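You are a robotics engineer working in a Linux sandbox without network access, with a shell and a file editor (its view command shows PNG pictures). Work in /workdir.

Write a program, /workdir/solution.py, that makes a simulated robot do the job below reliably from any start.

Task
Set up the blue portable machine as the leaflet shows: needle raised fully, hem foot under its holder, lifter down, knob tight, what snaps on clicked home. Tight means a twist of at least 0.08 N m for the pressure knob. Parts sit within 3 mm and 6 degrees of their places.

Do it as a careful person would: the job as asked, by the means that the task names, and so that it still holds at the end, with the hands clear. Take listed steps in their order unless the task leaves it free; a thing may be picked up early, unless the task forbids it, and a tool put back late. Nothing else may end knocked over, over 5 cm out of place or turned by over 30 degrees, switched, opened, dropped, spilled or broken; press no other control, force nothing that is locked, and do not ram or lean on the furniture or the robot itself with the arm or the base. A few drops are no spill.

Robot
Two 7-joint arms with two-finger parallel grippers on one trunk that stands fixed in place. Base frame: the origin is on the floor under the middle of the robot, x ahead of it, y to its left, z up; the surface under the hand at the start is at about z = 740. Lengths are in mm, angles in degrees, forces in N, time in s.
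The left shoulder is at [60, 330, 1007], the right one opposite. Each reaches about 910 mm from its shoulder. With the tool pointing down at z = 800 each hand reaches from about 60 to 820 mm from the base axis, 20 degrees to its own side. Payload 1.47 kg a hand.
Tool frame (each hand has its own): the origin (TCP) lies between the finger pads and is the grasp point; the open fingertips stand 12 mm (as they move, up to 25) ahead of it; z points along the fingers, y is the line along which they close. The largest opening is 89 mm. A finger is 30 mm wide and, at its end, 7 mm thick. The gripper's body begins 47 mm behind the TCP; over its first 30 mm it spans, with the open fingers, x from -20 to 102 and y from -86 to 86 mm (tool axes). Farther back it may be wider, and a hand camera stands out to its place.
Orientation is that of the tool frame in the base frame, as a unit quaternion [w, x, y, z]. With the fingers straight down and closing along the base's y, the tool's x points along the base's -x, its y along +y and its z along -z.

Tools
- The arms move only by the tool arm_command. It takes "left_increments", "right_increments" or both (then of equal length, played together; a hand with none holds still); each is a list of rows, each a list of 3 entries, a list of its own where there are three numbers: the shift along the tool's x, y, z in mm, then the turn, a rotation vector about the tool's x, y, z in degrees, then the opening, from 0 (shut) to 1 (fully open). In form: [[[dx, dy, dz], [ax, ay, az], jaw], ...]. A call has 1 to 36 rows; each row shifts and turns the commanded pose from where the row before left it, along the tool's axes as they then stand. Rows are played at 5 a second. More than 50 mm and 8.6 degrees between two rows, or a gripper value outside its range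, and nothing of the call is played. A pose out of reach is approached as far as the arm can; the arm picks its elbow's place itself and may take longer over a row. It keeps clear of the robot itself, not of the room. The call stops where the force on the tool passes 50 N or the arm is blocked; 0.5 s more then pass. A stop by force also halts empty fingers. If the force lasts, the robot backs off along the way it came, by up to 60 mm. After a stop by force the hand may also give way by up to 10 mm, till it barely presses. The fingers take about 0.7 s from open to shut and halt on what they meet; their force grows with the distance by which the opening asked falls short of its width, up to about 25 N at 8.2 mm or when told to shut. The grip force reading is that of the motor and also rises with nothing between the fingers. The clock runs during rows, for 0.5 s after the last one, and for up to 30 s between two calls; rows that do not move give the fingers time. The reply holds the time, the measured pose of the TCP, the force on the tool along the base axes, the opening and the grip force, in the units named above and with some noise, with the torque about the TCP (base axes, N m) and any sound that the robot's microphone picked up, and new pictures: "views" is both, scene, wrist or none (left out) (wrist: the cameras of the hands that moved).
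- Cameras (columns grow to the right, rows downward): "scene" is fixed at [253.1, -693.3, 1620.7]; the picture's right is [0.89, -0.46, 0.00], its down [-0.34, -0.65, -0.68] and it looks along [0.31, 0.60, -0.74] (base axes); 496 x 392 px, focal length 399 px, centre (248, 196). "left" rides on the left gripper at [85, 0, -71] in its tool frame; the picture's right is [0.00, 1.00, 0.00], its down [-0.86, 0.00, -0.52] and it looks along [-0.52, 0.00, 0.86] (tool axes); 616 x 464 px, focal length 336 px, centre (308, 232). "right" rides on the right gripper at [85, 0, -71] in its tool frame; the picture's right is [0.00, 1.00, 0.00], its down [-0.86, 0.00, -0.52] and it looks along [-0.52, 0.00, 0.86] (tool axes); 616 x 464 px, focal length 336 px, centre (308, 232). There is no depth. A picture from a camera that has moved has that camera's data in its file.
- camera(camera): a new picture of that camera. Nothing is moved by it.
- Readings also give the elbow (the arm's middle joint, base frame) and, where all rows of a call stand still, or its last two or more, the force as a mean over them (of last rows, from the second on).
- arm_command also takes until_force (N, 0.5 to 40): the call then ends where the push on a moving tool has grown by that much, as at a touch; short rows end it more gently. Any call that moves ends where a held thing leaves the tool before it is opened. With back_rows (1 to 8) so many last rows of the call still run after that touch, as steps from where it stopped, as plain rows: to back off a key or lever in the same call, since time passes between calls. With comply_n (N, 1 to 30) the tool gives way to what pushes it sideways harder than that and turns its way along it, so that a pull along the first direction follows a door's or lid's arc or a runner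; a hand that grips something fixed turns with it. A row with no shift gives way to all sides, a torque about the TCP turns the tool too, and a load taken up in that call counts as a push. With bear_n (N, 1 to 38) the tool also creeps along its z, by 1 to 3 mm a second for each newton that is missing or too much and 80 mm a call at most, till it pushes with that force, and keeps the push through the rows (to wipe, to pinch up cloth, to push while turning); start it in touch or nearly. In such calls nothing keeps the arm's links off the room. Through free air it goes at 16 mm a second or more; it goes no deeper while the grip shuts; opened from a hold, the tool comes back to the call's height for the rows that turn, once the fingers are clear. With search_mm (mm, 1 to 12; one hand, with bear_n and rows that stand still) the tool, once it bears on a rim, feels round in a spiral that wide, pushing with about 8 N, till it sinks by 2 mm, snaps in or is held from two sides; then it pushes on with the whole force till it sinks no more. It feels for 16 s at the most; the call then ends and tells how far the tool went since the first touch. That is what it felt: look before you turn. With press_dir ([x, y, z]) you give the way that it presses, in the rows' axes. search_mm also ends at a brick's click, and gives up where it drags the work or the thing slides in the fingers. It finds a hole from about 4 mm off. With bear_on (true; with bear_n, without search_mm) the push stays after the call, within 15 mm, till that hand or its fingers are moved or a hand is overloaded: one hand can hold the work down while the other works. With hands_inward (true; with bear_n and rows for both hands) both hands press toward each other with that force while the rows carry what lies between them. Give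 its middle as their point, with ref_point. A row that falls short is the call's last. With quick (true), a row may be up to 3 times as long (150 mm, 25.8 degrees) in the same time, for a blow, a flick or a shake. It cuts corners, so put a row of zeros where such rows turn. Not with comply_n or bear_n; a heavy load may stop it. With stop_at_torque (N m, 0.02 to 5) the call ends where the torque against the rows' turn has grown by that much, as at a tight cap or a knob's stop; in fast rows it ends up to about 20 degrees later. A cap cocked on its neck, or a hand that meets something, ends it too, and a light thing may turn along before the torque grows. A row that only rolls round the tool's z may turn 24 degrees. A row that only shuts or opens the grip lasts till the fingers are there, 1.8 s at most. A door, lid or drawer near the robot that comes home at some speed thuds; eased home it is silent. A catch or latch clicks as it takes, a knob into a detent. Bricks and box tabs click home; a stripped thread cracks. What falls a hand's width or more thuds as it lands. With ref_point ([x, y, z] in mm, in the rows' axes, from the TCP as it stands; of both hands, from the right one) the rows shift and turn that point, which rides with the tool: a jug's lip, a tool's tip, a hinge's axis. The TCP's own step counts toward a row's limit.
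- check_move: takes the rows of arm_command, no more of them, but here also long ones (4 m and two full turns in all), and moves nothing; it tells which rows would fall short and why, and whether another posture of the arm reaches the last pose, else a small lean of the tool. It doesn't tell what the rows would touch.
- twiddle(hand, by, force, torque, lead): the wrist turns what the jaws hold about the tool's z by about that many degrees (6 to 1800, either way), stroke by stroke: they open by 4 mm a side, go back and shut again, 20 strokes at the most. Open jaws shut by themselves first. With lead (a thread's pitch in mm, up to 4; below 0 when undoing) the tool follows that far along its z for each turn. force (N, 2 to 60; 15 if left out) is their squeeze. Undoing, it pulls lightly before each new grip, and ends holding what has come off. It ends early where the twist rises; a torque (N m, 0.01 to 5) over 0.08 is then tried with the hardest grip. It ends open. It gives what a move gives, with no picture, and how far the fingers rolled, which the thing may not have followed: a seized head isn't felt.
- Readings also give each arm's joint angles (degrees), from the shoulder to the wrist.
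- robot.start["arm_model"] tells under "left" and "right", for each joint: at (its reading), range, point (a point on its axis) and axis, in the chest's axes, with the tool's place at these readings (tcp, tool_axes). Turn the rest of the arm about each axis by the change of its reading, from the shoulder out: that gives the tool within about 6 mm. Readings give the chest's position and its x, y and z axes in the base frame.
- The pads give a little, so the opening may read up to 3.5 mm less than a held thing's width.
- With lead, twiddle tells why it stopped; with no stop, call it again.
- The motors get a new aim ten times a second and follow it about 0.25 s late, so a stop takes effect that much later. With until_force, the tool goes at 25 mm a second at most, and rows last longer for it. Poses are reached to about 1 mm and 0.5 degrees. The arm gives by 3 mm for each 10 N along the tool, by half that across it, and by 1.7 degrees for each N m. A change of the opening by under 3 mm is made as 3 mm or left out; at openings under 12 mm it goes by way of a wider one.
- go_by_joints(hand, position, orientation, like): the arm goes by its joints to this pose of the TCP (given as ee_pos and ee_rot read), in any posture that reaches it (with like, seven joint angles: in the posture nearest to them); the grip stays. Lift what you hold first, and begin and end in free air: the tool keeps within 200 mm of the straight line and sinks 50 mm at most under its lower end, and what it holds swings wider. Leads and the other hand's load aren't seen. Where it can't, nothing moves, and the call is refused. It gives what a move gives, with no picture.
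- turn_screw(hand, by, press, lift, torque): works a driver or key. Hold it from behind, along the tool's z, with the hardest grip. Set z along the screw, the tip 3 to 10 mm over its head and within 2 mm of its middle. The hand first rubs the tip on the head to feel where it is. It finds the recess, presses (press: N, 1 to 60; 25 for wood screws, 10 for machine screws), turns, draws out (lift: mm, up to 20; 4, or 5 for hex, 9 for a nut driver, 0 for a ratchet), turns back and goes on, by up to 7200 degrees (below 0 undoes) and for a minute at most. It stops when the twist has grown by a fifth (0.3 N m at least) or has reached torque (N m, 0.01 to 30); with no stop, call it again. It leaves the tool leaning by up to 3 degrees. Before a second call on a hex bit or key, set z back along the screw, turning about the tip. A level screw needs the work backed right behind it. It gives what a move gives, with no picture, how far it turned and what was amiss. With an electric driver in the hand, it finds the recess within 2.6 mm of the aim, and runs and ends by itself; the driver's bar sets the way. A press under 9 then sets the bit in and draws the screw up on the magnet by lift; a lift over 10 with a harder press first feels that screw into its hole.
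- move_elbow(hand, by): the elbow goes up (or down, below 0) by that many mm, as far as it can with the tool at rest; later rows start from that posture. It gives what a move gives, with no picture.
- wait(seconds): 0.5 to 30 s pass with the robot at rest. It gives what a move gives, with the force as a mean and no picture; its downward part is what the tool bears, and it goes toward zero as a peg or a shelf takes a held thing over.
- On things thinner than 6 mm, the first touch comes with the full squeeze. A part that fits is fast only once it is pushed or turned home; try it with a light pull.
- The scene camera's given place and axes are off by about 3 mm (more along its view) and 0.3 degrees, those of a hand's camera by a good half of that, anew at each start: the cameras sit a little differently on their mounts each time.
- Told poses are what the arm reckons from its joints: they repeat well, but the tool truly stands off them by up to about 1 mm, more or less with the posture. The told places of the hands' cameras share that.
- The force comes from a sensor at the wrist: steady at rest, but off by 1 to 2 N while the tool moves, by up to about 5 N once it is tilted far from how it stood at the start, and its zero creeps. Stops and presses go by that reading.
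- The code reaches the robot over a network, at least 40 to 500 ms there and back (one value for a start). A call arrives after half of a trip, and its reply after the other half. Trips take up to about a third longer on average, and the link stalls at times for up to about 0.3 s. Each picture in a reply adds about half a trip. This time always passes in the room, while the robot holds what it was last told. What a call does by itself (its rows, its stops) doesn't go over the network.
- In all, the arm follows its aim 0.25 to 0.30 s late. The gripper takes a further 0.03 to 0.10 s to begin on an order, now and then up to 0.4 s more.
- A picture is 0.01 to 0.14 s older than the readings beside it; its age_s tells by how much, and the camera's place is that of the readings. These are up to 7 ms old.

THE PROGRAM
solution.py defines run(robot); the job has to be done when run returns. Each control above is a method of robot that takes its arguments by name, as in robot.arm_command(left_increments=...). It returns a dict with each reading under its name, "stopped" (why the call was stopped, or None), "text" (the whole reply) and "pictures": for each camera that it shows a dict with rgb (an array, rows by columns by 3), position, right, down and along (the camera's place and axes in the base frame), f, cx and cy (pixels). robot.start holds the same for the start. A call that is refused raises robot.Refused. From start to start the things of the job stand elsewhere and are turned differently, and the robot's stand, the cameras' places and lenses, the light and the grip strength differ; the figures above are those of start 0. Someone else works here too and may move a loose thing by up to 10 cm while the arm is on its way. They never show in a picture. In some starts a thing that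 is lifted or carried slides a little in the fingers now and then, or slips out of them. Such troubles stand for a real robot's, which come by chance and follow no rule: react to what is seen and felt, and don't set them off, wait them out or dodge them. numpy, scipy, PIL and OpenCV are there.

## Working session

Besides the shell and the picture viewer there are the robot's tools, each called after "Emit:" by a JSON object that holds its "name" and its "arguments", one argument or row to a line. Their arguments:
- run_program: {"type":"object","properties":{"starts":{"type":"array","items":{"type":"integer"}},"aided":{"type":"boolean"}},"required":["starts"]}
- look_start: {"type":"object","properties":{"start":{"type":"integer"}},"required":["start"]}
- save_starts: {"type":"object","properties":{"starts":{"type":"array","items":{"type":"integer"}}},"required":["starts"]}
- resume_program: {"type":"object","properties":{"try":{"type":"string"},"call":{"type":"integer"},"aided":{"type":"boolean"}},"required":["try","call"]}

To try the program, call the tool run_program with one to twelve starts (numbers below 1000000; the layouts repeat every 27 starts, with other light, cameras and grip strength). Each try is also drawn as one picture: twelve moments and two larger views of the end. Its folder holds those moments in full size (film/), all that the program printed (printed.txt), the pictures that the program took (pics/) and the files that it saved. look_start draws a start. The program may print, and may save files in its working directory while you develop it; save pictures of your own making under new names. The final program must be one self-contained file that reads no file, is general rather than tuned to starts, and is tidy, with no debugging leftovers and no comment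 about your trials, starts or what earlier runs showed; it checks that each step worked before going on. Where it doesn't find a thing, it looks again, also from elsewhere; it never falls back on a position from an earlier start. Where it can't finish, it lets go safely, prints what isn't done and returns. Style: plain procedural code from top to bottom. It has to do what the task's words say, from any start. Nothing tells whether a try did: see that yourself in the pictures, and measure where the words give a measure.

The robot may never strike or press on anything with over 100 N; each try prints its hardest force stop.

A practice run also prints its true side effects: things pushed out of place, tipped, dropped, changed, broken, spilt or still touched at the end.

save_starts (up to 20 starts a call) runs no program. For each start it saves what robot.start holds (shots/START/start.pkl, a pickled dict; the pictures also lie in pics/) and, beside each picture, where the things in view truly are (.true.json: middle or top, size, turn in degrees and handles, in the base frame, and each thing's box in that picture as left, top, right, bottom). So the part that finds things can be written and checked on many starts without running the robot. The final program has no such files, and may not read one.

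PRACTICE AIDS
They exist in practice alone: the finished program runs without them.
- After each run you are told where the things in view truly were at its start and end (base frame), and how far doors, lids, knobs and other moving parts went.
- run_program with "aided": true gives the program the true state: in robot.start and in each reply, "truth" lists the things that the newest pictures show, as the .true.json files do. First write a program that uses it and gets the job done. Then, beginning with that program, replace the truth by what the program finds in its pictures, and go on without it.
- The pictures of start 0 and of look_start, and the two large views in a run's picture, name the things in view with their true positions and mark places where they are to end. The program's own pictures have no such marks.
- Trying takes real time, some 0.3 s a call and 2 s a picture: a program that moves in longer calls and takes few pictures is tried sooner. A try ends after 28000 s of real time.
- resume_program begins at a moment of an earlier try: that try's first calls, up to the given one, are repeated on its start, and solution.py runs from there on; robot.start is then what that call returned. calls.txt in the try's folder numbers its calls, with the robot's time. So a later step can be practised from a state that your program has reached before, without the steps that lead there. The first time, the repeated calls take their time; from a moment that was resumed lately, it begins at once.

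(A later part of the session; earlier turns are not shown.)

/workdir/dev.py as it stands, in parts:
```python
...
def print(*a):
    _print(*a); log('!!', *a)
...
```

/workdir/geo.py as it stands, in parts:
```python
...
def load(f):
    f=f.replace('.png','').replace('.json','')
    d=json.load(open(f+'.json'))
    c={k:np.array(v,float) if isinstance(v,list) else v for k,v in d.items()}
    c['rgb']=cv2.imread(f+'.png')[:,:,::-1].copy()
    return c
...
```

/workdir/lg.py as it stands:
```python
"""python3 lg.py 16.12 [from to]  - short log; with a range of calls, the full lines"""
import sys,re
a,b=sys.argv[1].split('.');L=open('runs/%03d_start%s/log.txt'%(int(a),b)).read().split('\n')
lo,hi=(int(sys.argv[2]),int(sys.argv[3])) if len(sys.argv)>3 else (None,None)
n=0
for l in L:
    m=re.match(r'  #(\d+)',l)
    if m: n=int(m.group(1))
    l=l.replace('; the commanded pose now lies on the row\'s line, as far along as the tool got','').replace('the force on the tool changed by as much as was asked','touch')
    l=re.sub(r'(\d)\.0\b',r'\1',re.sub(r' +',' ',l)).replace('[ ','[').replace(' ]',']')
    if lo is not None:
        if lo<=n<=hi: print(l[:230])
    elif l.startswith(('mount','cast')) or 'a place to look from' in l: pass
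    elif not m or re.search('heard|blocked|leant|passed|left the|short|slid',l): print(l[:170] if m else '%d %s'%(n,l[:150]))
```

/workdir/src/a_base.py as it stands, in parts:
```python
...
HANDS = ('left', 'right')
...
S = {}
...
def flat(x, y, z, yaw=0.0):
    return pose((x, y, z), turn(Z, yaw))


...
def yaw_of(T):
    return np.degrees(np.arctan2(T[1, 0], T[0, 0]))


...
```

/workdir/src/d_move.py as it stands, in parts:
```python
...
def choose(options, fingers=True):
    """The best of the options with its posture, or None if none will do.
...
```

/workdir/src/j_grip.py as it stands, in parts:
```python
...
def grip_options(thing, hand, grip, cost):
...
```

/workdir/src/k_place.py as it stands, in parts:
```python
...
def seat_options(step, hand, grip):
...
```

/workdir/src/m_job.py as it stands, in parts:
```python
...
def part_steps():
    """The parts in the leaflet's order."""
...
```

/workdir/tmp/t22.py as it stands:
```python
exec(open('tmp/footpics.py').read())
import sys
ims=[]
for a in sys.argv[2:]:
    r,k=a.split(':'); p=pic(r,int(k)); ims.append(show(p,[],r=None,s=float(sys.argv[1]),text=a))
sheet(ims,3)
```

Emit:
{"name": "run_program", "arguments": {
  "starts": [32,36,38,39,40,41,42,46,48,50]
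}}

```text
start 32: the program ran to its end; ended at 1273 s after 864 calls; force stops 0; side effects: none; picture: runs/046_start32/film.png
truly, at the start (base frame, mm): bobbin case middle [595.0, 240.0, 750.0], turned -90.0 degrees; wound bobbin middle [585.0, 170.0, 750.0], turned -90.0 degrees; bed extension middle [807.0, -261.0, 765.0], turned 73.0 degrees; rolled hem foot middle [519.0, 241.0, 758.0], turned -90.0 degrees; spool felt middle [456.0, -457.0, 754.0], turned -65.0 degrees; cotton reel middle [570.0, -405.0, 765.0], turned -65.0 degrees; spool felt middle [484.0, -516.0, 754.0], turned -65.0 degrees; cotton reel middle [597.0, -464.0, 765.0], turned -65.0 degrees; hook cover middle [479.0, 357.0, 746.0], turned 36.0 degrees; unwound bobbin middle [525.0, 170.0, 750.0], turned -90.0 degrees; pressure knob middle [637.0, 153.0, 752.0], turned -90.0 degrees; spool post middle [625.0, -380.0, 784.0], turned -65.0 degrees; spool cap middle [513.0, -431.0, 751.0], turned -65.0 degrees; spool post middle [645.0, -425.0, 784.0], turned -65.0 degrees; spool cap middle [540.0, -490.0, 751.0], turned -65.0 degrees; foot lifter middle [611.0, -77.0, 890.0], turned to 0.1 degrees (shut 0.0, open 50.0)
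truly, at the end (base frame, mm): bed extension middle [627.0, 56.0, 777.0], turned -90.0 degrees; rolled hem foot middle [640.0, -14.0, 805.0], turned -89.0 degrees; spool felt middle [649.0, -134.0, 995.0], turned -13.0 degrees; cotton reel middle [649.0, -134.0, 1018.0], turned -39.0 degrees; spool felt middle [648.0, -188.0, 995.0], turned -58.0 degrees; cotton reel middle [649.0, -188.0, 1018.0], turned -44.0 degrees; hook cover middle [593.0, -15.0, 804.0], turned -90.0 degrees; unwound bobbin middle [642.0, -235.0, 986.0], turned -60.0 degrees; pressure knob middle [649.0, -11.0, 988.0], turned -72.0 degrees; spool post middle [649.0, -133.0, 1017.0], turned -68.0 degrees; spool cap middle [649.0, -187.0, 1047.0], turned -10.0 degrees; spool post middle [649.0, -187.0, 1017.0], turned -77.0 degrees; spool cap middle [649.0, -133.0, 1047.0], turned -73.0 degrees; balance wheel middle [647.0, -290.0, 926.0], turned to 98.6 degrees (shut 0.0, open 200.0); portable machine middle [626.0, -96.0, 866.0], turned -90.0 degrees; foot lifter middle [627.0, -77.0, 855.0], turned to 50.0 degrees (shut 0.0, open 50.0)
truly, parts that move: foot lifter turns from 0 (shut) to 50 (open) degrees: 0.1 at the start, 0.1 to 50 on the way, 50 at the end; balance wheel turns from 0 (shut) to 200 (open) degrees: -0 at the start, -0 to 98.6 on the way, 98.6 at the end; foot holder slides from 0 (shut) to 9 (open) mm: 0 at the start, 0 to 0.1 on the way, 0.1 at the end; needle rod slides from -1 (shut) to 21 (open) mm: -0 at the start, -0 to -0 on the way, -0 at the end

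start 36: the program ran to its end; ended at 1264 s after 800 calls; force stops 0; side effects: none; picture: runs/046_start36/film.png
truly, at the start (base frame, mm): bobbin case middle [578.0, 432.0, 750.0], turned -104.0 degrees; wound bobbin middle [552.0, 367.0, 750.0], turned -104.0 degrees; bed extension middle [453.0, 119.0, 765.0], turned 158.0 degrees; rolled hem foot middle [505.0, 451.0, 758.0], turned -104.0 degrees; spool felt middle [531.0, -228.0, 754.0], turned -94.0 degrees; cotton reel middle [656.0, -238.0, 765.0], turned -94.0 degrees; spool felt middle [526.0, -293.0, 754.0], turned -94.0 degrees; cotton reel middle [651.0, -302.0, 765.0], turned -94.0 degrees; hook cover middle [715.0, 449.0, 757.0], turned -141.0 degrees; unwound bobbin middle [494.0, 381.0, 750.0], turned -104.0 degrees; pressure knob middle [598.0, 338.0, 752.0], turned -104.0 degrees; spool post middle [716.0, -242.0, 784.0], turned -94.0 degrees; spool cap middle [593.0, -233.0, 751.0], turned -94.0 degrees; spool post middle [712.0, -292.0, 784.0], turned -94.0 degrees; spool cap middle [588.0, -298.0, 751.0], turned -94.0 degrees; balance wheel middle [698.0, -140.0, 926.0], turned to -0.0 degrees (shut 0.0, open 200.0)
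truly, at the end (base frame, mm): bed extension middle [675.0, 205.0, 777.0], turned -90.0 degrees; rolled hem foot middle [688.0, 135.0, 805.0], turned -90.0 degrees; cotton reel middle [698.0, 18.0, 1018.0], turned -84.0 degrees; spool felt middle [698.0, 17.0, 995.0], turned -81.0 degrees; cotton reel middle [698.0, -37.0, 1018.0], turned -105.0 degrees; hook cover middle [642.0, 134.0, 804.0], turned -90.0 degrees; unwound bobbin middle [693.0, -85.0, 986.0], turned 176.0 degrees; pressure knob middle [698.0, 139.0, 988.0], turned -136.0 degrees; spool cap middle [699.0, 17.0, 1047.0], turned -61.0 degrees; spool cap middle [699.0, -37.0, 1047.0], turned -57.0 degrees; balance wheel middle [699.0, -140.0, 926.0], turned to 100.0 degrees (shut 0.0, open 200.0); hook parts tray middle [580.0, 396.0, 748.0], turned -104.0 degrees; spool parts tray middle [618.0, -280.0, 748.0], turned -94.0 degrees; foot holder middle [699.0, 135.0, 832.0], slid to 9.0 (shut 0.0, open 9.0); foot lifter middle [677.0, 73.0, 855.0], turned to 50.0 degrees (shut 0.0, open 50.0)
truly, parts that move: balance wheel turns from 0 (shut) to 200 (open) degrees: -0 at the start, -0 to 100.1 on the way, 100 at the end; foot lifter turns from 0 (shut) to 50 (open) degrees: 0.1 at the start, 0.1 to 50 on the way, 50 at the end; needle rod slides from -1 (shut) to 21 (open) mm: -0 at the start, -0 to -0 on the way, -0 at the end; foot holder slides from 0 (shut) to 9 (open) mm: 0 at the start, 0 to 9 on the way, 9 at the end
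Trying again: the yellow reel does not stay where it was seen
Trying again: the yellow reel is not where it was seen

start 38: the program ran to its end; ended at 1212 s after 816 calls; force stops 0; side effects: none; picture: runs/046_start38/film.png
truly, at the start (base frame, mm): bobbin case middle [573.0, 311.0, 750.0], turned -78.0 degrees; wound bobbin middle [578.0, 240.0, 750.0], turned -78.0 degrees; bed extension middle [443.0, -145.0, 765.0], turned -17.0 degrees; rolled hem foot middle [499.0, 296.0, 758.0], turned -78.0 degrees; spool felt middle [538.0, -335.0, 754.0], turned -119.0 degrees; cotton reel middle [647.0, -395.0, 765.0], turned -119.0 degrees; spool felt middle [506.0, -392.0, 754.0], turned -119.0 degrees; cotton reel middle [616.0, -452.0, 765.0], turned -119.0 degrees; hook cover middle [411.0, 365.0, 746.0], turned -83.0 degrees; unwound bobbin middle [519.0, 228.0, 750.0], turned -78.0 degrees; pressure knob middle [632.0, 235.0, 752.0], turned -78.0 degrees; spool post middle [700.0, -424.0, 784.0], turned -119.0 degrees; spool cap middle [592.0, -365.0, 751.0], turned -119.0 degrees; spool post middle [676.0, -467.0, 784.0], turned -119.0 degrees; spool cap middle [561.0, -422.0, 751.0], turned -119.0 degrees; foot lifter middle [611.0, -27.0, 890.0], turned to 0.1 degrees (shut 0.0, open 50.0)
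truly, at the end (base frame, mm): bed extension middle [626.0, 106.0, 777.0], turned -90.0 degrees; rolled hem foot middle [639.0, 35.0, 805.0], turned -90.0 degrees; spool felt middle [648.0, -138.0, 995.0], turned -129.0 degrees; cotton reel middle [649.0, -83.0, 1018.0], turned 170.0 degrees; spool felt middle [648.0, -83.0, 995.0], turned -84.0 degrees; cotton reel middle [648.0, -138.0, 1018.0], turned -79.0 degrees; hook cover middle [592.0, 35.0, 804.0], turned -90.0 degrees; unwound bobbin middle [641.0, -185.0, 986.0], turned -77.0 degrees; pressure knob middle [648.0, 39.0, 988.0], turned -126.0 degrees; spool post middle [647.0, -137.0, 1017.0], turned -91.0 degrees; spool cap middle [648.0, -83.0, 1047.0], turned -78.0 degrees; spool post middle [648.0, -83.0, 1017.0], turned -84.0 degrees; spool cap middle [647.0, -137.0, 1047.0], turned -47.0 degrees; balance wheel middle [646.0, -240.0, 926.0], turned to 97.3 degrees (shut 0.0, open 200.0); portable machine middle [625.0, -46.0, 866.0], turned -90.0 degrees; hook parts tray middle [590.0, 279.0, 748.0], turned -78.0 degrees
truly, parts that move: foot lifter turns from 0 (shut) to 50 (open) degrees: 0.1 at the start, 0.1 to 49.9 on the way, 49.9 at the end; balance wheel turns from 0 (shut) to 200 (open) degrees: -0 at the start, -0 to 97.7 on the way, 97.3 at the end; needle rod slides from -1 (shut) to 21 (open) mm: -0 at the start, -0 to -0 on the way, -0 at the end; foot holder slides from 0 (shut) to 9 (open) mm: 0 at the start, 0 to 9 on the way, 9 at the end

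start 39: the program ran to its end; ended at 1483 s after 829 calls; force stops 0; side effects: none; picture: runs/046_start39/film.png
truly, at the start (base frame, mm): bobbin case middle [600.0, 289.0, 750.0], turned -88.0 degrees; wound bobbin middle [592.0, 218.0, 750.0], turned -88.0 degrees; bed extension middle [445.0, -29.0, 765.0], turned 114.0 degrees; rolled hem foot middle [524.0, 287.0, 758.0], turned -88.0 degrees; spool felt middle [600.0, -366.0, 754.0], turned -92.0 degrees; cotton reel middle [725.0, -371.0, 765.0], turned -92.0 degrees; spool felt middle [597.0, -431.0, 754.0], turned -92.0 degrees; cotton reel middle [722.0, -436.0, 765.0], turned -92.0 degrees; hook cover middle [423.0, 200.0, 746.0], turned -123.0 degrees; unwound bobbin middle [532.0, 216.0, 750.0], turned -88.0 degrees; pressure knob middle [645.0, 203.0, 752.0], turned -88.0 degrees; spool post middle [785.0, -373.0, 784.0], turned -92.0 degrees; spool cap middle [662.0, -368.0, 751.0], turned -92.0 degrees; spool post middle [783.0, -423.0, 784.0], turned -92.0 degrees; spool cap middle [659.0, -433.0, 751.0], turned -92.0 degrees; foot lifter middle [611.0, -27.0, 890.0], turned to 0.1 degrees (shut 0.0, open 50.0)
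truly, at the end (base frame, mm): bed extension middle [626.0, 106.0, 777.0], turned -90.0 degrees; rolled hem foot middle [639.0, 36.0, 805.0], turned -87.0 degrees; spool felt middle [648.0, -83.0, 995.0], turned -89.0 degrees; cotton reel middle [648.0, -84.0, 1018.0], turned -69.0 degrees; spool felt middle [649.0, -137.0, 995.0], turned -79.0 degrees; cotton reel middle [648.0, -138.0, 1018.0], turned -54.0 degrees; hook cover middle [593.0, 35.0, 804.0], turned -90.0 degrees; unwound bobbin middle [642.0, -185.0, 986.0], turned -153.0 degrees; pressure knob middle [649.0, 39.0, 988.0], turned -72.0 degrees; spool post middle [648.0, -137.0, 1017.0], turned -79.0 degrees; spool cap middle [648.0, -137.0, 1047.0], turned -53.0 degrees; spool post middle [648.0, -83.0, 1017.0], turned -86.0 degrees; spool cap middle [648.0, -83.0, 1047.0], turned -51.0 degrees; balance wheel middle [647.0, -240.0, 926.0], turned to 98.7 degrees (shut 0.0, open 200.0); portable machine middle [626.0, -46.0, 866.0], turned -90.0 degrees; hook parts tray middle [611.0, 254.0, 748.0], turned -88.0 degrees
truly, parts that move: foot lifter turns from 0 (shut) to 50 (open) degrees: 0.1 at the start, 0.1 to 49.9 on the way, 49.9 at the end; balance wheel turns from 0 (shut) to 200 (open) degrees: -0 at the start, -0 to 98.8 on the way, 98.7 at the end; needle rod slides from -1 (shut) to 21 (open) mm: -0 at the start, -0 to -0 on the way, -0 at the end; foot holder slides from 0 (shut) to 9 (open) mm: 0.1 at the start, 0.1 to 0.1 on the way, 0.1 at the end
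Trying again: the red reel does not stay where it was seen
Trying again: the red reel is not where it was seen

start 40: the program ran to its end; ended at 1556 s after 833 calls; force stops 0; side effects: none; picture: runs/046_start40/film.png
truly, at the start (base frame, mm): bobbin case middle [666.0, 360.0, 750.0], turned -93.0 degrees; wound bobbin middle [653.0, 290.0, 750.0], turned -93.0 degrees; bed extension middle [472.0, 3.0, 765.0], turned -73.0 degrees; rolled hem foot middle [591.0, 365.0, 758.0], turned -93.0 degrees; spool felt middle [542.0, -288.0, 754.0], turned -77.0 degrees; cotton reel middle [664.0, -260.0, 765.0], turned -77.0 degrees; spool felt middle [557.0, -352.0, 754.0], turned -77.0 degrees; cotton reel middle [678.0, -323.0, 765.0], turned -77.0 degrees; hook cover middle [544.0, 273.0, 756.0], turned 84.0 degrees; unwound bobbin middle [593.0, 294.0, 750.0], turned -93.0 degrees; pressure knob middle [704.0, 271.0, 752.0], turned -93.0 degrees; spool post middle [722.0, -246.0, 784.0], turned -77.0 degrees; spool cap middle [602.0, -274.0, 751.0], turned -77.0 degrees; spool post middle [733.0, -295.0, 784.0], turned -77.0 degrees; spool cap middle [617.0, -338.0, 751.0], turned -77.0 degrees; balance wheel middle [698.0, -190.0, 926.0], turned to -0.0 degrees (shut 0.0, open 200.0)
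truly, at the end (base frame, mm): bed extension middle [676.0, 156.0, 777.0], turned -90.0 degrees; rolled hem foot middle [689.0, 87.0, 805.0], turned -90.0 degrees; cotton reel middle [699.0, -32.0, 1018.0], turned -98.0 degrees; cotton reel middle [700.0, -87.0, 1018.0], turned -56.0 degrees; hook cover middle [642.0, 85.0, 804.0], turned -90.0 degrees; unwound bobbin middle [693.0, -135.0, 986.0], turned -109.0 degrees; pressure knob middle [699.0, 89.0, 988.0], turned -78.0 degrees; spool cap middle [699.0, -87.0, 1047.0], turned -48.0 degrees; spool cap middle [699.0, -33.0, 1047.0], turned -42.0 degrees; balance wheel middle [698.0, -189.0, 926.0], turned to 99.8 degrees (shut 0.0, open 200.0); spool parts tray middle [640.0, -312.0, 748.0], turned -77.0 degrees
truly, parts that move: balance wheel turns from 0 (shut) to 200 (open) degrees: -0 at the start, -0 to 99.8 on the way, 99.8 at the end; foot lifter turns from 0 (shut) to 50 (open) degrees: 0.1 at the start, 0.1 to 50 on the way, 50 at the end; needle rod slides from -1 (shut) to 21 (open) mm: -0 at the start, -0 to -0 on the way, -0 at the end; foot holder slides from 0 (shut) to 9 (open) mm: 0.1 at the start, 0.1 to 0.1 on the way, 0.1 at the end
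Trying again: stopped (left hand): the held thing left the tool; the commanded pose is now the measured one

start 41: the program ran to its end; ended at 1244 s after 835 calls; force stops 0; side effects: none; picture: runs/046_start41/film.png
truly, at the start (base frame, mm): bobbin case middle [651.0, 357.0, 750.0], turned -94.0 degrees; wound bobbin middle [637.0, 288.0, 750.0], turned -94.0 degrees; bed extension middle [860.0, 41.0, 765.0], turned 27.0 degrees; rolled hem foot middle [576.0, 363.0, 758.0], turned -94.0 degrees; spool felt middle [598.0, -303.0, 754.0], turned -90.0 degrees; cotton reel middle [723.0, -303.0, 765.0], turned -90.0 degrees; spool felt middle [598.0, -368.0, 754.0], turned -90.0 degrees; cotton reel middle [723.0, -368.0, 765.0], turned -90.0 degrees; hook cover middle [433.0, 210.0, 746.0], turned -164.0 degrees; unwound bobbin middle [577.0, 292.0, 750.0], turned -94.0 degrees; pressure knob middle [687.0, 268.0, 752.0], turned -94.0 degrees; spool post middle [783.0, -303.0, 784.0], turned -90.0 degrees; spool cap middle [660.0, -303.0, 751.0], turned -90.0 degrees; spool post middle [783.0, -353.0, 784.0], turned -90.0 degrees; spool cap middle [660.0, -368.0, 751.0], turned -90.0 degrees; foot lifter middle [661.0, 24.0, 890.0], turned to 0.1 degrees (shut 0.0, open 50.0)
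truly, at the end (base frame, mm): bed extension middle [676.0, 156.0, 777.0], turned -90.0 degrees; rolled hem foot middle [689.0, 86.0, 805.0], turned -90.0 degrees; cotton reel middle [700.0, -33.0, 1018.0], turned 177.0 degrees; cotton reel middle [700.0, -87.0, 1018.0], turned -66.0 degrees; hook cover middle [643.0, 85.0, 804.0], turned -90.0 degrees; unwound bobbin middle [693.0, -135.0, 986.0], turned -154.0 degrees; pressure knob middle [699.0, 89.0, 988.0], turned -83.0 degrees; spool cap middle [699.0, -87.0, 1047.0], turned -72.0 degrees; spool cap middle [699.0, -33.0, 1047.0], turned -61.0 degrees; balance wheel middle [698.0, -189.0, 926.0], turned to 99.6 degrees (shut 0.0, open 200.0); hook parts tray middle [659.0, 322.0, 748.0], turned -94.0 degrees
truly, parts that move: foot lifter turns from 0 (shut) to 50 (open) degrees: 0.1 at the start, 0.1 to 50 on the way, 50 at the end; balance wheel turns from 0 (shut) to 200 (open) degrees: -0 at the start, -0 to 99.6 on the way, 99.6 at the end; needle rod slides from -1 (shut) to 21 (open) mm: -0 at the start, -0 to -0 on the way, -0 at the end; foot holder slides from 0 (shut) to 9 (open) mm: 0 at the start, 0 to 0.1 on the way, 0.1 at the end
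Trying again: the part has left the fingers

start 42: the program ran to its end; ended at 1295 s after 823 calls; force stops 0; side effects: none; picture: runs/046_start42/film.png
truly, at the start (base frame, mm): bobbin case middle [512.0, 459.0, 750.0], turned -79.0 degrees; wound bobbin middle [516.0, 389.0, 750.0], turned -79.0 degrees; bed extension middle [443.0, 188.0, 765.0], turned 142.0 degrees; rolled hem foot middle [438.0, 446.0, 758.0], turned -79.0 degrees; spool felt middle [477.0, -171.0, 754.0], turned -82.0 degrees; cotton reel middle [601.0, -155.0, 765.0], turned -82.0 degrees; spool felt middle [485.0, -236.0, 754.0], turned -82.0 degrees; cotton reel middle [609.0, -219.0, 765.0], turned -82.0 degrees; hook cover middle [637.0, 476.0, 757.0], turned -161.0 degrees; unwound bobbin middle [457.0, 378.0, 750.0], turned -79.0 degrees; pressure knob middle [570.0, 382.0, 752.0], turned -79.0 degrees; spool post middle [660.0, -147.0, 784.0], turned -82.0 degrees; spool cap middle [538.0, -163.0, 751.0], turned -82.0 degrees; spool post middle [667.0, -197.0, 784.0], turned -82.0 degrees; spool cap middle [547.0, -228.0, 751.0], turned -82.0 degrees; balance wheel middle [648.0, -90.0, 926.0], turned to -0.0 degrees (shut 0.0, open 200.0)
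truly, at the end (base frame, mm): bed extension middle [626.0, 256.0, 777.0], turned -90.0 degrees; rolled hem foot middle [639.0, 186.0, 805.0], turned -91.0 degrees; cotton reel middle [648.0, 68.0, 1019.0], turned -7.0 degrees; cotton reel middle [650.0, 14.0, 1018.0], turned -58.0 degrees; hook cover middle [593.0, 185.0, 804.0], turned -90.0 degrees; unwound bobbin middle [643.0, -35.0, 986.0], turned -177.0 degrees; pressure knob middle [649.0, 189.0, 988.0], turned -127.0 degrees; spool cap middle [649.0, 67.0, 1048.0], turned -62.0 degrees; spool cap middle [649.0, 13.0, 1047.0], turned -125.0 degrees; balance wheel middle [648.0, -89.0, 926.0], turned to 99.6 degrees (shut 0.0, open 200.0); foot lifter middle [627.0, 123.0, 855.0], turned to 49.9 degrees (shut 0.0, open 50.0); hook parts tray middle [529.0, 427.0, 748.0], turned -79.0 degrees; spool parts tray middle [572.0, -204.0, 748.0], turned -82.0 degrees; portable machine middle [626.0, 104.0, 866.0], turned -90.0 degrees
truly, parts that move: balance wheel turns from 0 (shut) to 200 (open) degrees: -0 at the start, -0 to 99.6 on the way, 99.6 at the end; foot lifter turns from 0 (shut) to 50 (open) degrees: 0.1 at the start, 0.1 to 49.9 on the way, 49.9 at the end; needle rod slides from -1 (shut) to 21 (open) mm: -0 at the start, -0 to -0 on the way, -0 at the end; foot holder slides from 0 (shut) to 9 (open) mm: 0.1 at the start, 0.1 to 0.1 on the way, 0.1 at the end

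start 46: the program ran to its end; ended at 2430 s after 1406 calls; force stops 0; side effects: none; picture: runs/046_start46/film.png
truly, at the start (base frame, mm): bobbin case middle [499.0, 366.0, 750.0], turned -108.0 degrees; wound bobbin middle [469.0, 302.0, 750.0], turned -108.0 degrees; bed extension middle [458.0, -63.0, 765.0], turned -80.0 degrees; rolled hem foot middle [428.0, 390.0, 758.0], turned -108.0 degrees; spool felt middle [561.0, -351.0, 754.0], turned -69.0 degrees; cotton reel middle [678.0, -307.0, 765.0], turned -69.0 degrees; spool felt middle [584.0, -412.0, 754.0], turned -69.0 degrees; cotton reel middle [701.0, -368.0, 765.0], turned -69.0 degrees; hook cover middle [611.0, 308.0, 757.0], turned 150.0 degrees; unwound bobbin middle [411.0, 321.0, 750.0], turned -108.0 degrees; pressure knob middle [513.0, 270.0, 752.0], turned -108.0 degrees; spool post middle [734.0, -286.0, 784.0], turned -69.0 degrees; spool cap middle [619.0, -329.0, 751.0], turned -69.0 degrees; spool post middle [752.0, -333.0, 784.0], turned -69.0 degrees; spool cap middle [642.0, -390.0, 751.0], turned -69.0 degrees; foot lifter middle [611.0, 23.0, 890.0], turned to 0.1 degrees (shut 0.0, open 50.0)
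truly, at the end (base frame, mm): bed extension middle [627.0, 156.0, 777.0], turned -90.0 degrees; rolled hem foot middle [543.0, 146.0, 742.0], turned -3.0 degrees; cotton reel middle [649.0, -34.0, 1018.0], turned -85.0 degrees; cotton reel middle [648.0, -86.0, 1018.0], turned -43.0 degrees; hook cover middle [593.0, 85.0, 804.0], turned -90.0 degrees; unwound bobbin middle [642.0, -135.0, 986.0], turned -83.0 degrees; pressure knob middle [649.0, 89.0, 988.0], turned -126.0 degrees; spool cap middle [648.0, -87.0, 1047.0], turned -48.0 degrees; spool cap middle [648.0, -33.0, 1047.0], turned -38.0 degrees; balance wheel middle [647.0, -190.0, 926.0], turned to 99.2 degrees (shut 0.0, open 200.0); hook parts tray middle [498.0, 330.0, 748.0], turned -108.0 degrees; foot lifter middle [611.0, 23.0, 890.0], turned to 0.3 degrees (shut 0.0, open 50.0); portable machine middle [626.0, 4.0, 866.0], turned -90.0 degrees; spool parts tray middle [661.0, -361.0, 748.0], turned -69.0 degrees
truly, parts that move: foot lifter turns from 0 (shut) to 50 (open) degrees: 0.1 at the start, 0.1 to 0.3 on the way, 0.3 at the end; balance wheel turns from 0 (shut) to 200 (open) degrees: -0 at the start, -0 to 99.2 on the way, 99.2 at the end; needle rod slides from -1 (shut) to 21 (open) mm: -0 at the start, -0 to -0 on the way, -0 at the end; foot holder slides from 0 (shut) to 9 (open) mm: 0 at the start, 0 to 0.1 on the way, 0.1 at the end
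Trying again: the empty bobbin does not stay where it was seen
Trying again: the empty bobbin is not where it was seen
Trying again: the hem foot cannot be gripped as it has to be
Trying again: stopped (right hand): the held thing left the tool; the commanded pose is now the measured one
Trying again: no arm reaches the hem foot
Trying again: no arm reaches the hem foot
Trying again: no arm reaches the hem foot
Trying again: no arm reaches the hem foot
Trying again: no arm reaches the hem foot
Trying again: no arm reaches the hem foot
Giving up: no arm reaches the hem foot. Not done: hem foot, lifter.

start 48: the program ran to its end; ended at 1179 s after 799 calls; force stops 0; side effects: none; picture: runs/046_start48/film.png
truly, at the start (base frame, mm): bobbin case middle [549.0, 283.0, 750.0], turned -88.0 degrees; wound bobbin middle [541.0, 213.0, 750.0], turned -88.0 degrees; bed extension middle [468.0, -54.0, 765.0], turned 156.0 degrees; rolled hem foot middle [474.0, 282.0, 758.0], turned -88.0 degrees; spool felt middle [523.0, -367.0, 754.0], turned -107.0 degrees; cotton reel middle [643.0, -404.0, 765.0], turned -107.0 degrees; spool felt middle [505.0, -430.0, 754.0], turned -107.0 degrees; cotton reel middle [624.0, -466.0, 765.0], turned -107.0 degrees; hook cover middle [666.0, 339.0, 757.0], turned -32.0 degrees; unwound bobbin middle [481.0, 211.0, 750.0], turned -88.0 degrees; pressure knob middle [594.0, 197.0, 752.0], turned -88.0 degrees; spool post middle [700.0, -421.0, 784.0], turned -107.0 degrees; spool cap middle [583.0, -385.0, 751.0], turned -107.0 degrees; spool post middle [686.0, -469.0, 784.0], turned -107.0 degrees; spool cap middle [564.0, -448.0, 751.0], turned -107.0 degrees; foot lifter middle [611.0, -77.0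, 890.0], turned to 0.1 degrees (shut 0.0, open 50.0)
truly, at the end (base frame, mm): bed extension middle [627.0, 56.0, 777.0], turned -90.0 degrees; rolled hem foot middle [639.0, -14.0, 805.0], turned -90.0 degrees; spool felt middle [649.0, -187.0, 995.0], turned -119.0 degrees; cotton reel middle [650.0, -133.0, 1018.0], turned -96.0 degrees; spool felt middle [650.0, -133.0, 995.0], turned -60.0 degrees; cotton reel middle [650.0, -187.0, 1018.0], turned -70.0 degrees; hook cover middle [593.0, -15.0, 804.0], turned -90.0 degrees; unwound bobbin middle [643.0, -235.0, 986.0], turned -134.0 degrees; pressure knob middle [649.0, -11.0, 988.0], turned -105.0 degrees; spool post middle [649.0, -187.0, 1017.0], turned -86.0 degrees; spool cap middle [649.0, -187.0, 1047.0], turned -72.0 degrees; spool post middle [649.0, -133.0, 1017.0], turned -78.0 degrees; spool cap middle [649.0, -133.0, 1047.0], turned -29.0 degrees; balance wheel middle [648.0, -289.0, 926.0], turned to 99.0 degrees (shut 0.0, open 200.0); portable machine middle [626.0, -96.0, 866.0], turned -90.0 degrees; foot lifter middle [627.0, -76.0, 855.0], turned to 49.9 degrees (shut 0.0, open 50.0)
truly, parts that move: foot lifter turns from 0 (shut) to 50 (open) degrees: 0.1 at the start, 0.1 to 49.9 on the way, 49.9 at the end; balance wheel turns from 0 (shut) to 200 (open) degrees: -0 at the start, -0 to 99.1 on the way, 99 at the end; needle rod slides from -1 (shut) to 21 (open) mm: -0 at the start, -0 to -0 on the way, -0 at the end; foot holder slides from 0 (shut) to 9 (open) mm: 0 at the start, 0 to 9 on the way, 9 at the end
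Trying again: the bobbin case does not stay where it was seen
Trying again: the bobbin case is not where it was seen

start 50: the program ran to its end; ended at 1215 s after 802 calls; force stops 0; side effects: none; picture: runs/046_start50/film.png
truly, at the start (base frame, mm): bobbin case middle [620.0, 441.0, 750.0], turned -88.0 degrees; wound bobbin middle [613.0, 370.0, 750.0], turned -88.0 degrees; bed extension middle [420.0, 80.0, 765.0], turned -6.0 degrees; rolled hem foot middle [545.0, 439.0, 758.0], turned -88.0 degrees; spool felt middle [385.0, -185.0, 754.0], turned -89.0 degrees; cotton reel middle [510.0, -184.0, 765.0], turned -89.0 degrees; spool felt middle [386.0, -250.0, 754.0], turned -89.0 degrees; cotton reel middle [511.0, -249.0, 765.0], turned -89.0 degrees; hook cover middle [305.0, 153.0, 746.0], turned -13.0 degrees; unwound bobbin middle [553.0, 368.0, 750.0], turned -88.0 degrees; pressure knob middle [665.0, 355.0, 752.0], turned -88.0 degrees; spool post middle [570.0, -183.0, 784.0], turned -89.0 degrees; spool cap middle [447.0, -184.0, 751.0], turned -89.0 degrees; spool post middle [571.0, -233.0, 784.0], turned -89.0 degrees; spool cap middle [448.0, -249.0, 751.0], turned -89.0 degrees; balance wheel middle [648.0, -89.0, 926.0], turned to -0.0 degrees (shut 0.0, open 200.0)
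truly, at the end (base frame, mm): bed extension middle [625.0, 256.0, 777.0], turned -89.0 degrees; rolled hem foot middle [639.0, 186.0, 805.0], turned -89.0 degrees; spool felt middle [651.0, 68.0, 995.0], turned -56.0 degrees; cotton reel middle [651.0, 68.0, 1018.0], turned -95.0 degrees; spool felt middle [651.0, 13.0, 995.0], turned -23.0 degrees; cotton reel middle [651.0, 14.0, 1018.0], turned -15.0 degrees; hook cover middle [592.0, 185.0, 804.0], turned -89.0 degrees; unwound bobbin middle [645.0, -35.0, 986.0], turned -103.0 degrees; pressure knob middle [648.0, 190.0, 988.0], turned -84.0 degrees; spool cap middle [650.0, 68.0, 1047.0], turned -61.0 degrees; spool cap middle [651.0, 14.0, 1047.0], turned -105.0 degrees; balance wheel middle [651.0, -89.0, 926.0], turned to 99.3 degrees (shut 0.0, open 200.0); foot lifter middle [627.0, 124.0, 855.0], turned to 49.9 degrees (shut 0.0, open 50.0); foot holder middle [650.0, 186.0, 832.0], slid to 9.0 (shut 0.0, open 9.0); spool parts tray middle [476.0, -229.0, 748.0], turned -89.0 degrees; portable machine middle [626.0, 104.0, 866.0], turned -89.0 degrees
truly, parts that move: balance wheel turns from 0 (shut) to 200 (open) degrees: -0 at the start, -0 to 99.3 on the way, 99.3 at the end; foot lifter turns from 0 (shut) to 50 (open) degrees: 0.1 at the start, 0.1 to 49.9 on the way, 49.9 at the end; needle rod slides from -1 (shut) to 21 (open) mm: -0 at the start, -0 to 20 on the way, 20 at the end; foot holder slides from 0 (shut) to 9 (open) mm: 0 at the start, 0 to 9 on the way, 9 at the end
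```

```bash
cd /workdir && python3 sm.py 46 | cut -c1-330; python3 lg.py 46.46 | sed -n '/fit hem foot/,$p' | cut -c1-200 | head -120
```

```text
-- 32
  bed extension 149 t 209 | 176 regrip
  hem foot 800 t 1194 | [0. 0. 0. 0. 0. 2.]
  END t 1273 | 
-- 36
  yellow reel 566 t 937 | 577 the yellow reel does not stay where it was seen | 580 the yellow reel is not where it was seen
  hem foot 728 t 1169 | [-0.5 0. 0. 0. 0. 0. ]
  END t 1264 | 
-- 38
  hook cover 98 t 134 | 105 noroute
  hem foot 753 t 1136 | [0. 0. 0. 0. 0. 0.]
  END t 1212 | 
-- 39
  hook cover 92 t 157 | 99 noroute
  bed extension 138 t 231 | 159 regrip
  red reel 570 t 1073 | 581 the red reel does not stay where it was seen | 587 the red reel is not where it was seen
  hem foot 771 t 1392 | [-1. 0. 0. 0. 0. 4.]
  END t 1482 | 
-- 40
  bobbin case 24 t 57 | 42  heard: thud | stopped (left hand): the held thing left the tool | 42 stopped (left hand): the held thing left the tool
  hook cover 125 t 224 | 151 moved [6.3 -0. 0.2 0.2 -2.1 0.1] 0.93 | 154 moved [6.2 0.3 -0.2 0. -6. -0.2] 1.00
  hem foot 772 t 1458 | [0. 0.5 0. 0. 0. 0. ]
  END t 1556 | 
-- 41
  bed extension 150 t 205 | 178 regrip | 180 the part has left the fingers
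  left felt 507 t 805 | 532 moved [-2.9 -0.2 -4.1 -0. 0. -0. ] 0.81
  hem foot 767 t 1152 | [-0.5 0. 0. 0. 0. 0. ]
  END t 1244 | 
-- 42
  hem foot 739 t 1182 | 758 regrip | [-0.5 0.5 0. 0. 0. -2. ]
  END t 1295 | 
-- 46
  empty bobbin 176 t 246 | 184 the empty bobbin does not stay where it was seen | 191 the empty bobbin is not where it was seen
  hem foot 707 t 1044 | 728 regrip | 750 regrip | 774 regrip | 797 the hem foot cannot be gripped as it has to be | 804 regrip | 835  travel heard: thud | stopped (right hand): the held thing left the tool | 835 regrip | 835 stopped (right hand): the held thing left the tool | 899 no arm reaches the hem foot | 979 no arm reaches
  END t 2430 | 
-- 48
  bobbin case 24 t 41 | 34 the bobbin case does not stay where it was seen | 37 the bobbin case is not where it was seen
  hook cover 104 t 146 | 130 moved [-0.4 -0.2 2.1 0.5 -12. 0.7] 0.82 | 133 moved [-1.4 -0.2 1.5 0.6 -12.1 0.8] 0.89
  hem foot 744 t 1105 | [-1. -0.5 0. 0. 0. 0. ]
  END t 1179 | 
-- 50
  hem foot 735 t 1118 | [-2.5 -0.5 0. 0. 0. 2. ] | [1. 0. 0. 0. 0. 0.]
  END t 1215 | 
707 ===== fit hem foot call 707 t 1044 cpu 75
710 begin_at the hem foot 0.7s ('left', 'cost 445', 'head 163 lean 9', [57, 7, -63, 133, 3, 53, 155])
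712 notice 2.2s foot(426,388,754|-16 0.86)
712 locate foot [426.5 389. 756. 0. 0. -16.2] 0.62 
715 locate foot [426.6 388.9 756. 0. 0. -16.8] 0.60 
725  OTHER POSTURE [42, 4, -20, 135, 10, 47, -39] [35, 4, -7, 134, 11, 46, -77] [43, 4, -14, 134, 12, 46, -77]
728 begin_at a bare place on the table 0.5s ('left', 'cost 14', 'head -140 lean 10', [32, 23, 3, 115, 12, 46, -114])
730 held moved [-0.1 0. -0.9 -0. 0.2 -0.] 0.54
736 begin_at the hem foot 0.2s ('left', 'cost 420', 'head 40 lean 9', [51, 18, -7, 119, -12, 43, 94])
738 notice 2.6s foot(463,9,744|40 0.86)
738 locate foot [462.1 8.3 740. -0. -0. 39.7] 0.76 
741 locate foot [462. 8.3 740. 0. 0. 39.9] 0.70 
750 begin_at a bare place on the table 0.2s ('left', 'cost 8', 'head 40 lean 9', [48, 21, -7, 118, -12, 40, 90])
752 held moved [0.6 0. 0. -0. 0.1 -0.] 0.62
758 begin_at the hem foot 0.1s ('left', 'cost 415', 'head 40 lean 9', [51, 18, -6, 119, -12, 43, 94])
760 notice 2.6s foot(463,9,747|40 0.86)
760 locate foot [462.6 8.3 740. -0. -0. 39.8] 0.63 
763 locate foot [462.3 8.3 740. 0. 0. 40.6] 0.69 
774 begin_at a bare place on the table 0.2s ('left', 'cost 8', 'head 40 lean 9', [48, 21, -7, 118, -11, 41, 90])
776 held moved [0.6 0. 0.1 -0. 0.1 -0.] 0.45
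782 begin_at the hem foot 0.1s ('left', 'cost 415', 'head 40 lean 9', [51, 18, -6, 119, -12, 42, 94])
784 notice 2.2s foot(463,8,745|39 0.86)
784 locate foot [461.9 8.1 740. -0. 0. 39.6] 0.74 
787 locate foot [461.8 8. 740. -0. 0. 40.3] 0.73 
797 !! Trying again: the hem foot cannot be gripped as it has to be
799  OTHER POSTURE [42, 9, -7, 112, -8, 54, 60] [41, 4, -17, 108, -3, 59, 26] [34, 4, -9, 107, -4, 60, 27]
802 held moved [0.8 0. -0.3 -0. -0. -0.] 0.64
804 begin_at a bare place on the table 0.3s ('left', 'cost 12', 'head -39 lean 9', [41, 18, 3, 125, -4, 27, 7])
806 held moved [0.4 0. 0. -0. -0. -0.] 0.62
812 begin_at the hem foot 0.1s ('right', 'cost 428', 'head 140 lean 9', [32, 16, -0, 121, 13, 47, -118])
814 notice 2.3s foot(432,-30,741|-38 0.86)
814 locate foot [432.7 -30.4 740. 0. 0. -38.4] 0.78 
817 locate foot [432.8 -30.3 740. 0. 0. -39.3] 0.73 
834 held moved [-0.1 0. -0.5 -0. 0.1 -0.] 0.62
 #835 t1213 r [536.6 101.8 956.5] F [-0.6 -0.1 -0.3] tz -0.00 w 0 travel heard: thud | stopped (right hand): the held thing left the tool
835 begin_at a bare place on the table 0.2s stopped (right hand): the held thing left the tool; the commanded pose is now the measured one
835 !! Trying again: stopped (right hand): the held thing left the tool; the commanded pose is now the measured one
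840 notice 4.1s foot(541,143,753|-87 0.47)
840  OTHER POSTURE [33, -6, -3, 139, -39, 25, 62] [36, 5, -10, 138, -59, 22, 94] [30, 6, -3, 138, -59, 23, 94]
843 notice 2.0s foot(542,145,749|-90 0.52)
846 notice 2.3s 
846  OTHER POSTURE [36, 11, -1, 151, 26, -36, -10] [-6, -0, 9, 130, 42, 48, -100] [3, -0, -0, 131, 42, 48, -101]
850 notice 2.0s 
855 notice 1.9s 
858 notice 3.6s 
861 notice 2.1s 
865 notice 2.0s 
868 notice 2.4s 
871 notice 3.8s 
875 notice 4.0s 
881 notice 4.0s 
885 notice 2.5s 
889 notice 3.8s 
893 notice 3.8s 
896 notice 3.7s 
899 notice 4.0s 
899 begin_at the hem foot 0.8s no arm reaches the hem foot
899 !! Trying again: no arm reaches the hem foot
905 notice 4.1s foot(544,145,751|-98 0.52)
911 notice 2.3s 
913  OTHER POSTURE [36, -10, -1, 130, 86, -17, -87] [13, -6, -6, 138, 44, 36, -87] [20, -6, -13, 138, 43, 36, -86]
917 notice 2.2s 
921 notice 2.0s 
925 notice 3.9s 
928 notice 1.9s 
932 notice 2.3s 
936 notice 2.7s 
939 notice 4.1s 
943 notice 4.1s 
948 notice 4.2s 
952 notice 2.9s 
953  OTHER POSTURE [6, -43, -2, 138, -4, 54, 6] [-30, 6, 9, 118, 30, 34, -58] [-22, 6, 2, 117, 31, 35, -58]
956 notice 3.9s 
960 notice 3.9s 
963 notice 4.2s 
966 notice 4.1s 
970 notice 4.8s 
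974 notice 4.9s 
979 notice 4.7s foot(537,144,753|-87 0.48)
979 begin_at the hem foot 0.9s no arm reaches the hem foot
979 !! Trying again: no arm reaches the hem foot
985 notice 2.1s foot(542,146,748|-91 0.54)
987  OTHER POSTURE [6, -43, -2, 138, -4, 54, 6] [66, -3, -31, 132, -43, 37, 82] [60, -2, -24, 132, -43, 37, 82]
990 notice 4.7s foot(541,144,751|-89 0.54)
995 notice 2.5s 
1000 notice 2.2s 
1004 notice 2.0s 
1007 notice 3.9s 
1013 notice 1.9s 
1019 notice 2.1s 
1022 notice 2.3s 
1026 notice 3.7s 
1026  OTHER POSTURE [-5, -19, -2, 145, 25, 26, -42] [-21, -20, -1, 144, -59, -13, 24] [-20, -20, -2, 145, -50, -13, 15]
1030 notice 3.8s 
1036 notice 4.0s 
1040 notice 2.5s cap(751,-329,743|0 0.45)
1044 notice 4.1s 
1048 notice 3.9s 
1051 notice 3.8s 
1055 notice 5.0s 
1060 notice 5.3s 
1063  OTHER POSTURE [14, 6, -19, 118, -141, -22, 129] [-5, 8, -2, 125, -122, -16, 106] [2, 8, -9, 126, -119, -17, 104]
1066 notice 5.1s 
1073 notice 4.7s foot(537,144,753|-86 0.48)
1073 begin_at the hem foot 0.9s no arm reaches the hem foot
1073 !! Trying again: no arm reaches the hem foot
1076 notice 2.1s foot(542,145,754|-90 0.53)
1081 notice 4.3s foot(543,143,753|-98 0.53)
1084 notice 2.9s 
1088 notice 2.5s 
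1089  OTHER POSTURE [35, 8, 10, 132, 113, -39, -66] [39, -2, -1, 122, 49, 6, -22] [31, -2, 7, 122, 50, 6, -22]
1094 notice 2.0s 
1098 notice 3.6s foot(538,143,753|-96 0.53)
1102 notice 2.1s 
1106 notice 2.0s 
1109 notice 2.5s 
1112 notice 3.7s 
1116 notice 3.7s 
1122 notice 4.1s 
1126 notice 2.6s 
```

```bash
cd /workdir && cat > tmp/t31.py <<'E'
from dv import *
s=pickle.load(open('runs/046_start46/state_0707.pkl','rb')); S.update(s)
step=part_steps()[-1]
print(S['machine'][:3,3], [(t['kind'],t['T'][:3,3].round()) for t in S['things']])
for hand in HANDS:
    for k,grip in enumerate(step['holds']):
        plan=choose(seat_options(step,hand,grip),False)
        print(hand,k,grip['cost'],plan and (round(plan['cost']),plan['joints'].round()))
S['things']=[]
for P in (flat(462,8,740,40),flat(432,-30,740,-39),flat(432,-30,740,0),flat(490,-30,740,0),flat(490,85,740,0),flat(490,200,740,0),flat(490,200,740,30)):
  for hand in HANDS:
    plan=choose(grip_options(dict(kind='foot',T=P),hand,step['holds'][0],0))
    print(P[:2,3],round(yaw_of(P)),hand,plan and (round(plan['cost']),plan['joints'].round()))
E
python3 - <<'E'
import sys; sys.path.insert(0,'/workdir')
exec(open('/workdir/tmp/t31.py').read())
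E
python3 lg.py 46.46 812 842 | cut -c1-200; python3 tmp/t22.py 1 46.46:97 46.46:98 46.46:99 46.46:100 46.46:101 46.46:102;  grep -n "picture" runs/046_start46/log.txt | sed -n '94,104p'
```

```text
[591.61  89.25 741.17] [('foot', array([428., 388., 759.]))]
left 0 0 None
left 1 30 (76, array([ 47.,  38.,  -2., 133.,  49., -61.,  -6.]))
right 0 0 None
right 1 30 (92, array([ 58.,  56.,   5.,  90.,  77., -58., -38.]))
[462.   8.] 40 left None
[462.   8.] 40 right None
[432. -30.] -39 left None
[432. -30.] -39 right None
[432. -30.] 0 left None
[432. -30.] 0 right None
[490. -30.] 0 left None
[490. -30.] 0 right None
[490.  85.] 0 left None
[490.  85.] 0 right None
[490. 200.] 0 left None
[490. 200.] 0 right None
[490. 200.] 30 left None
[490. 200.] 30 right None
 #812 t1185 r [452.6 -48.4 827.4] F [-0.3 -0.2 -0.1] tz -0.00 w 88.8 travel 
begin_at the hem foot 0.1s ('right', 'cost 428', 'head 140 lean 9', [32, 16, -0, 121, 13, 47, -118])
 #813 t1186 r [452.7 -48.7 827.8] F [-0.2 -0.1 0.1] tz 0.01 w 88.8 
 #814 P99 picture right w 88.8
notice 2.3s foot(432,-30,741|-38 0.86)
locate foot [432.7 -30.4 740. 0. 0. -38.4] 0.78 
 #815 t1190 r [436.7 -34.6 783.9] F [-0.3 0. -0.1] tz -0.01 w 24.8 
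 #816 t1191 r [436.9 -34.5 784.2] F [-0.5 -0.1 0.1] tz 0.00 w 24.8 
 #817 P100 picture right w 24.8
locate foot [432.8 -30.3 740. 0. 0. -39.3] 0.73 
 #818 t1192 r [437.9 -33.5 784.2] F [-0.2 0. 0.] tz 0.00 w 24.8 
 #819 t1193 r [437.3 -34.4 768.1] F [-0.3 -0.1 -0.1] tz 0.01 w 24.8 until_force=6 
 #820 t1194 r [437.4 -34.3 768.] F [-0.2 -0.1 0.2] tz -0.00 w 24.8 until_force=3 stopped in row 3 (right hand): touch
 #821 t1196 r [437.4 -34.3 768.] F [-0.2 -0.3 0.2] tz 0.01 w 24.8 
 #822 t1196 r [437.2 -34.2 769.4] F [-0.2 -0.1 -0.1] tz 0.00 w 24.8 
 #823 t1198 r [437.2 -34.2 769.4] F [-0.2 -0.1 -0.1] tz 0.01 w 24.8 
 #824 t1198 r [437.1 -34.3 769.4] F [-0.3 -0.2 -0.1] tz -0.00 w 24.8 
 #825 t1199 r [437.2 -34.2 769.4] F [-0.3 -0.1 -0.1] tz 0.01 w 24.8 
 #826 t1201 r [437.2 -34.2 769.4] F [-0.4 -0.1 0.1] tz 0.01 w 10.9 
 #827 t1202 r [437.5 -34.1 783.1] F [-0.3 -0.1 -0.2] tz 0.01 w 10.9 
 #828 t1203 r [438.1 -34.5 813.9] F [-0.3 -0.1 -0.2] tz 0.01 w 10.9 
 #829 t1205 r [479.2 14.2 858.4] F [-0.4 -0.1 0.] tz -0.00 w 10.9 travel 
 #830 t1206 r [512.1 56. 906.2] F [-0.4 -0.1 -0.2] tz 0.01 w 10.9 
 #831 t1208 r [535.8 91.2 957.7] F [-0.5 -0.1 -0.5] tz 0.00 w 10.9 
 #832 t1209 r [549.8 119. 1011.3] F [-0.6 -0.1 -0.7] tz 0.01 w 10.9 
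begin_at a place to look from 0.1s ('right', 'cost 99', 'head 0 lean 9', [46, 34, -2, 64, -6, 75, 46])
 #833 t1210 r [549.7 119. 1011.4] F [-0.6 -0.2 -0.7] tz 0.01 w 10.9 
 #834 P101 picture right w 10.9
held moved [-0.1 0. -0.5 -0. 0.1 -0.] 0.62
 #835 t1213 r [536.6 101.8 956.5] F [-0.6 -0.1 -0.3] tz -0.00 w 0 travel heard: thud | stopped (right hand): the held thing left the tool
begin_at a bare place on the table 0.2s stopped (right hand): the held thing left the tool; the commanded pose is now the measured one
!! Trying again: stopped (right hand): the held thing left the tool; the commanded pose is now the measured one
 #836 t1216 r [439.8 -313.5 1130.] F [-1. 0. -0.6] tz 0.04 w 0 travel 
 #837 t1218 l [500.7 101.2 936.2] F [-0.1 0.2 -1.2] tz 0.02 w 20 travel 
 #838 t1219 l [500.8 101.6 936.5] F [0. 0.3 -1.1] tz 0.02 w 88.8 
begin_at a place to look from 0.1s ('left', 'cost 79', 'head 0 lean 31', [33, -6, -3, 139, -39, 25, 62])
 #839 t1220 l [500.8 101.6 936.5] F [0.1 0.2 -1.1] tz 0.02 w 88.8 
 #840 P102 picture left w 88.8
notice 4.1s foot(541,143,753|-87 0.47)
 OTHER POSTURE [33, -6, -3, 139, -39, 25, 62] [36, 5, -10, 138, -59, 22, 94] [30, 6, -3, 138, -59, 23, 94]
 #841 t1226 l [507.4 134.4 848.9] F [-0.2 -0.4 -0.7] tz 0.01 w 88.8 travel 
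begin_at a place to look from 0.1s ('left', 'cost 76', 'head 15 lean 31', [30, 6, -3, 138, -59, 23, 94])
 #842 t1226 l [507.3 134.3 849.3] F [-0.2 -0.4 -0.8] tz 0.01 w 88.8 
1044:  #763 P93 picture left w 24.3
1059:  #776 P94 picture left w 10.9
1069:  #784 P95 picture left w 88.8
1074:  #787 P96 picture left w 24.3
1093:  #802 P97 picture left w 10.9
1099:  #806 P98 picture left w 10.9
1109:  #814 P99 picture right w 88.8
1114:  #817 P100 picture right w 24.8
1133:  #834 P101 picture right w 10.9
1143:  #840 P102 picture left w 88.8
1149:  #843 P103 picture left w 88.8
```

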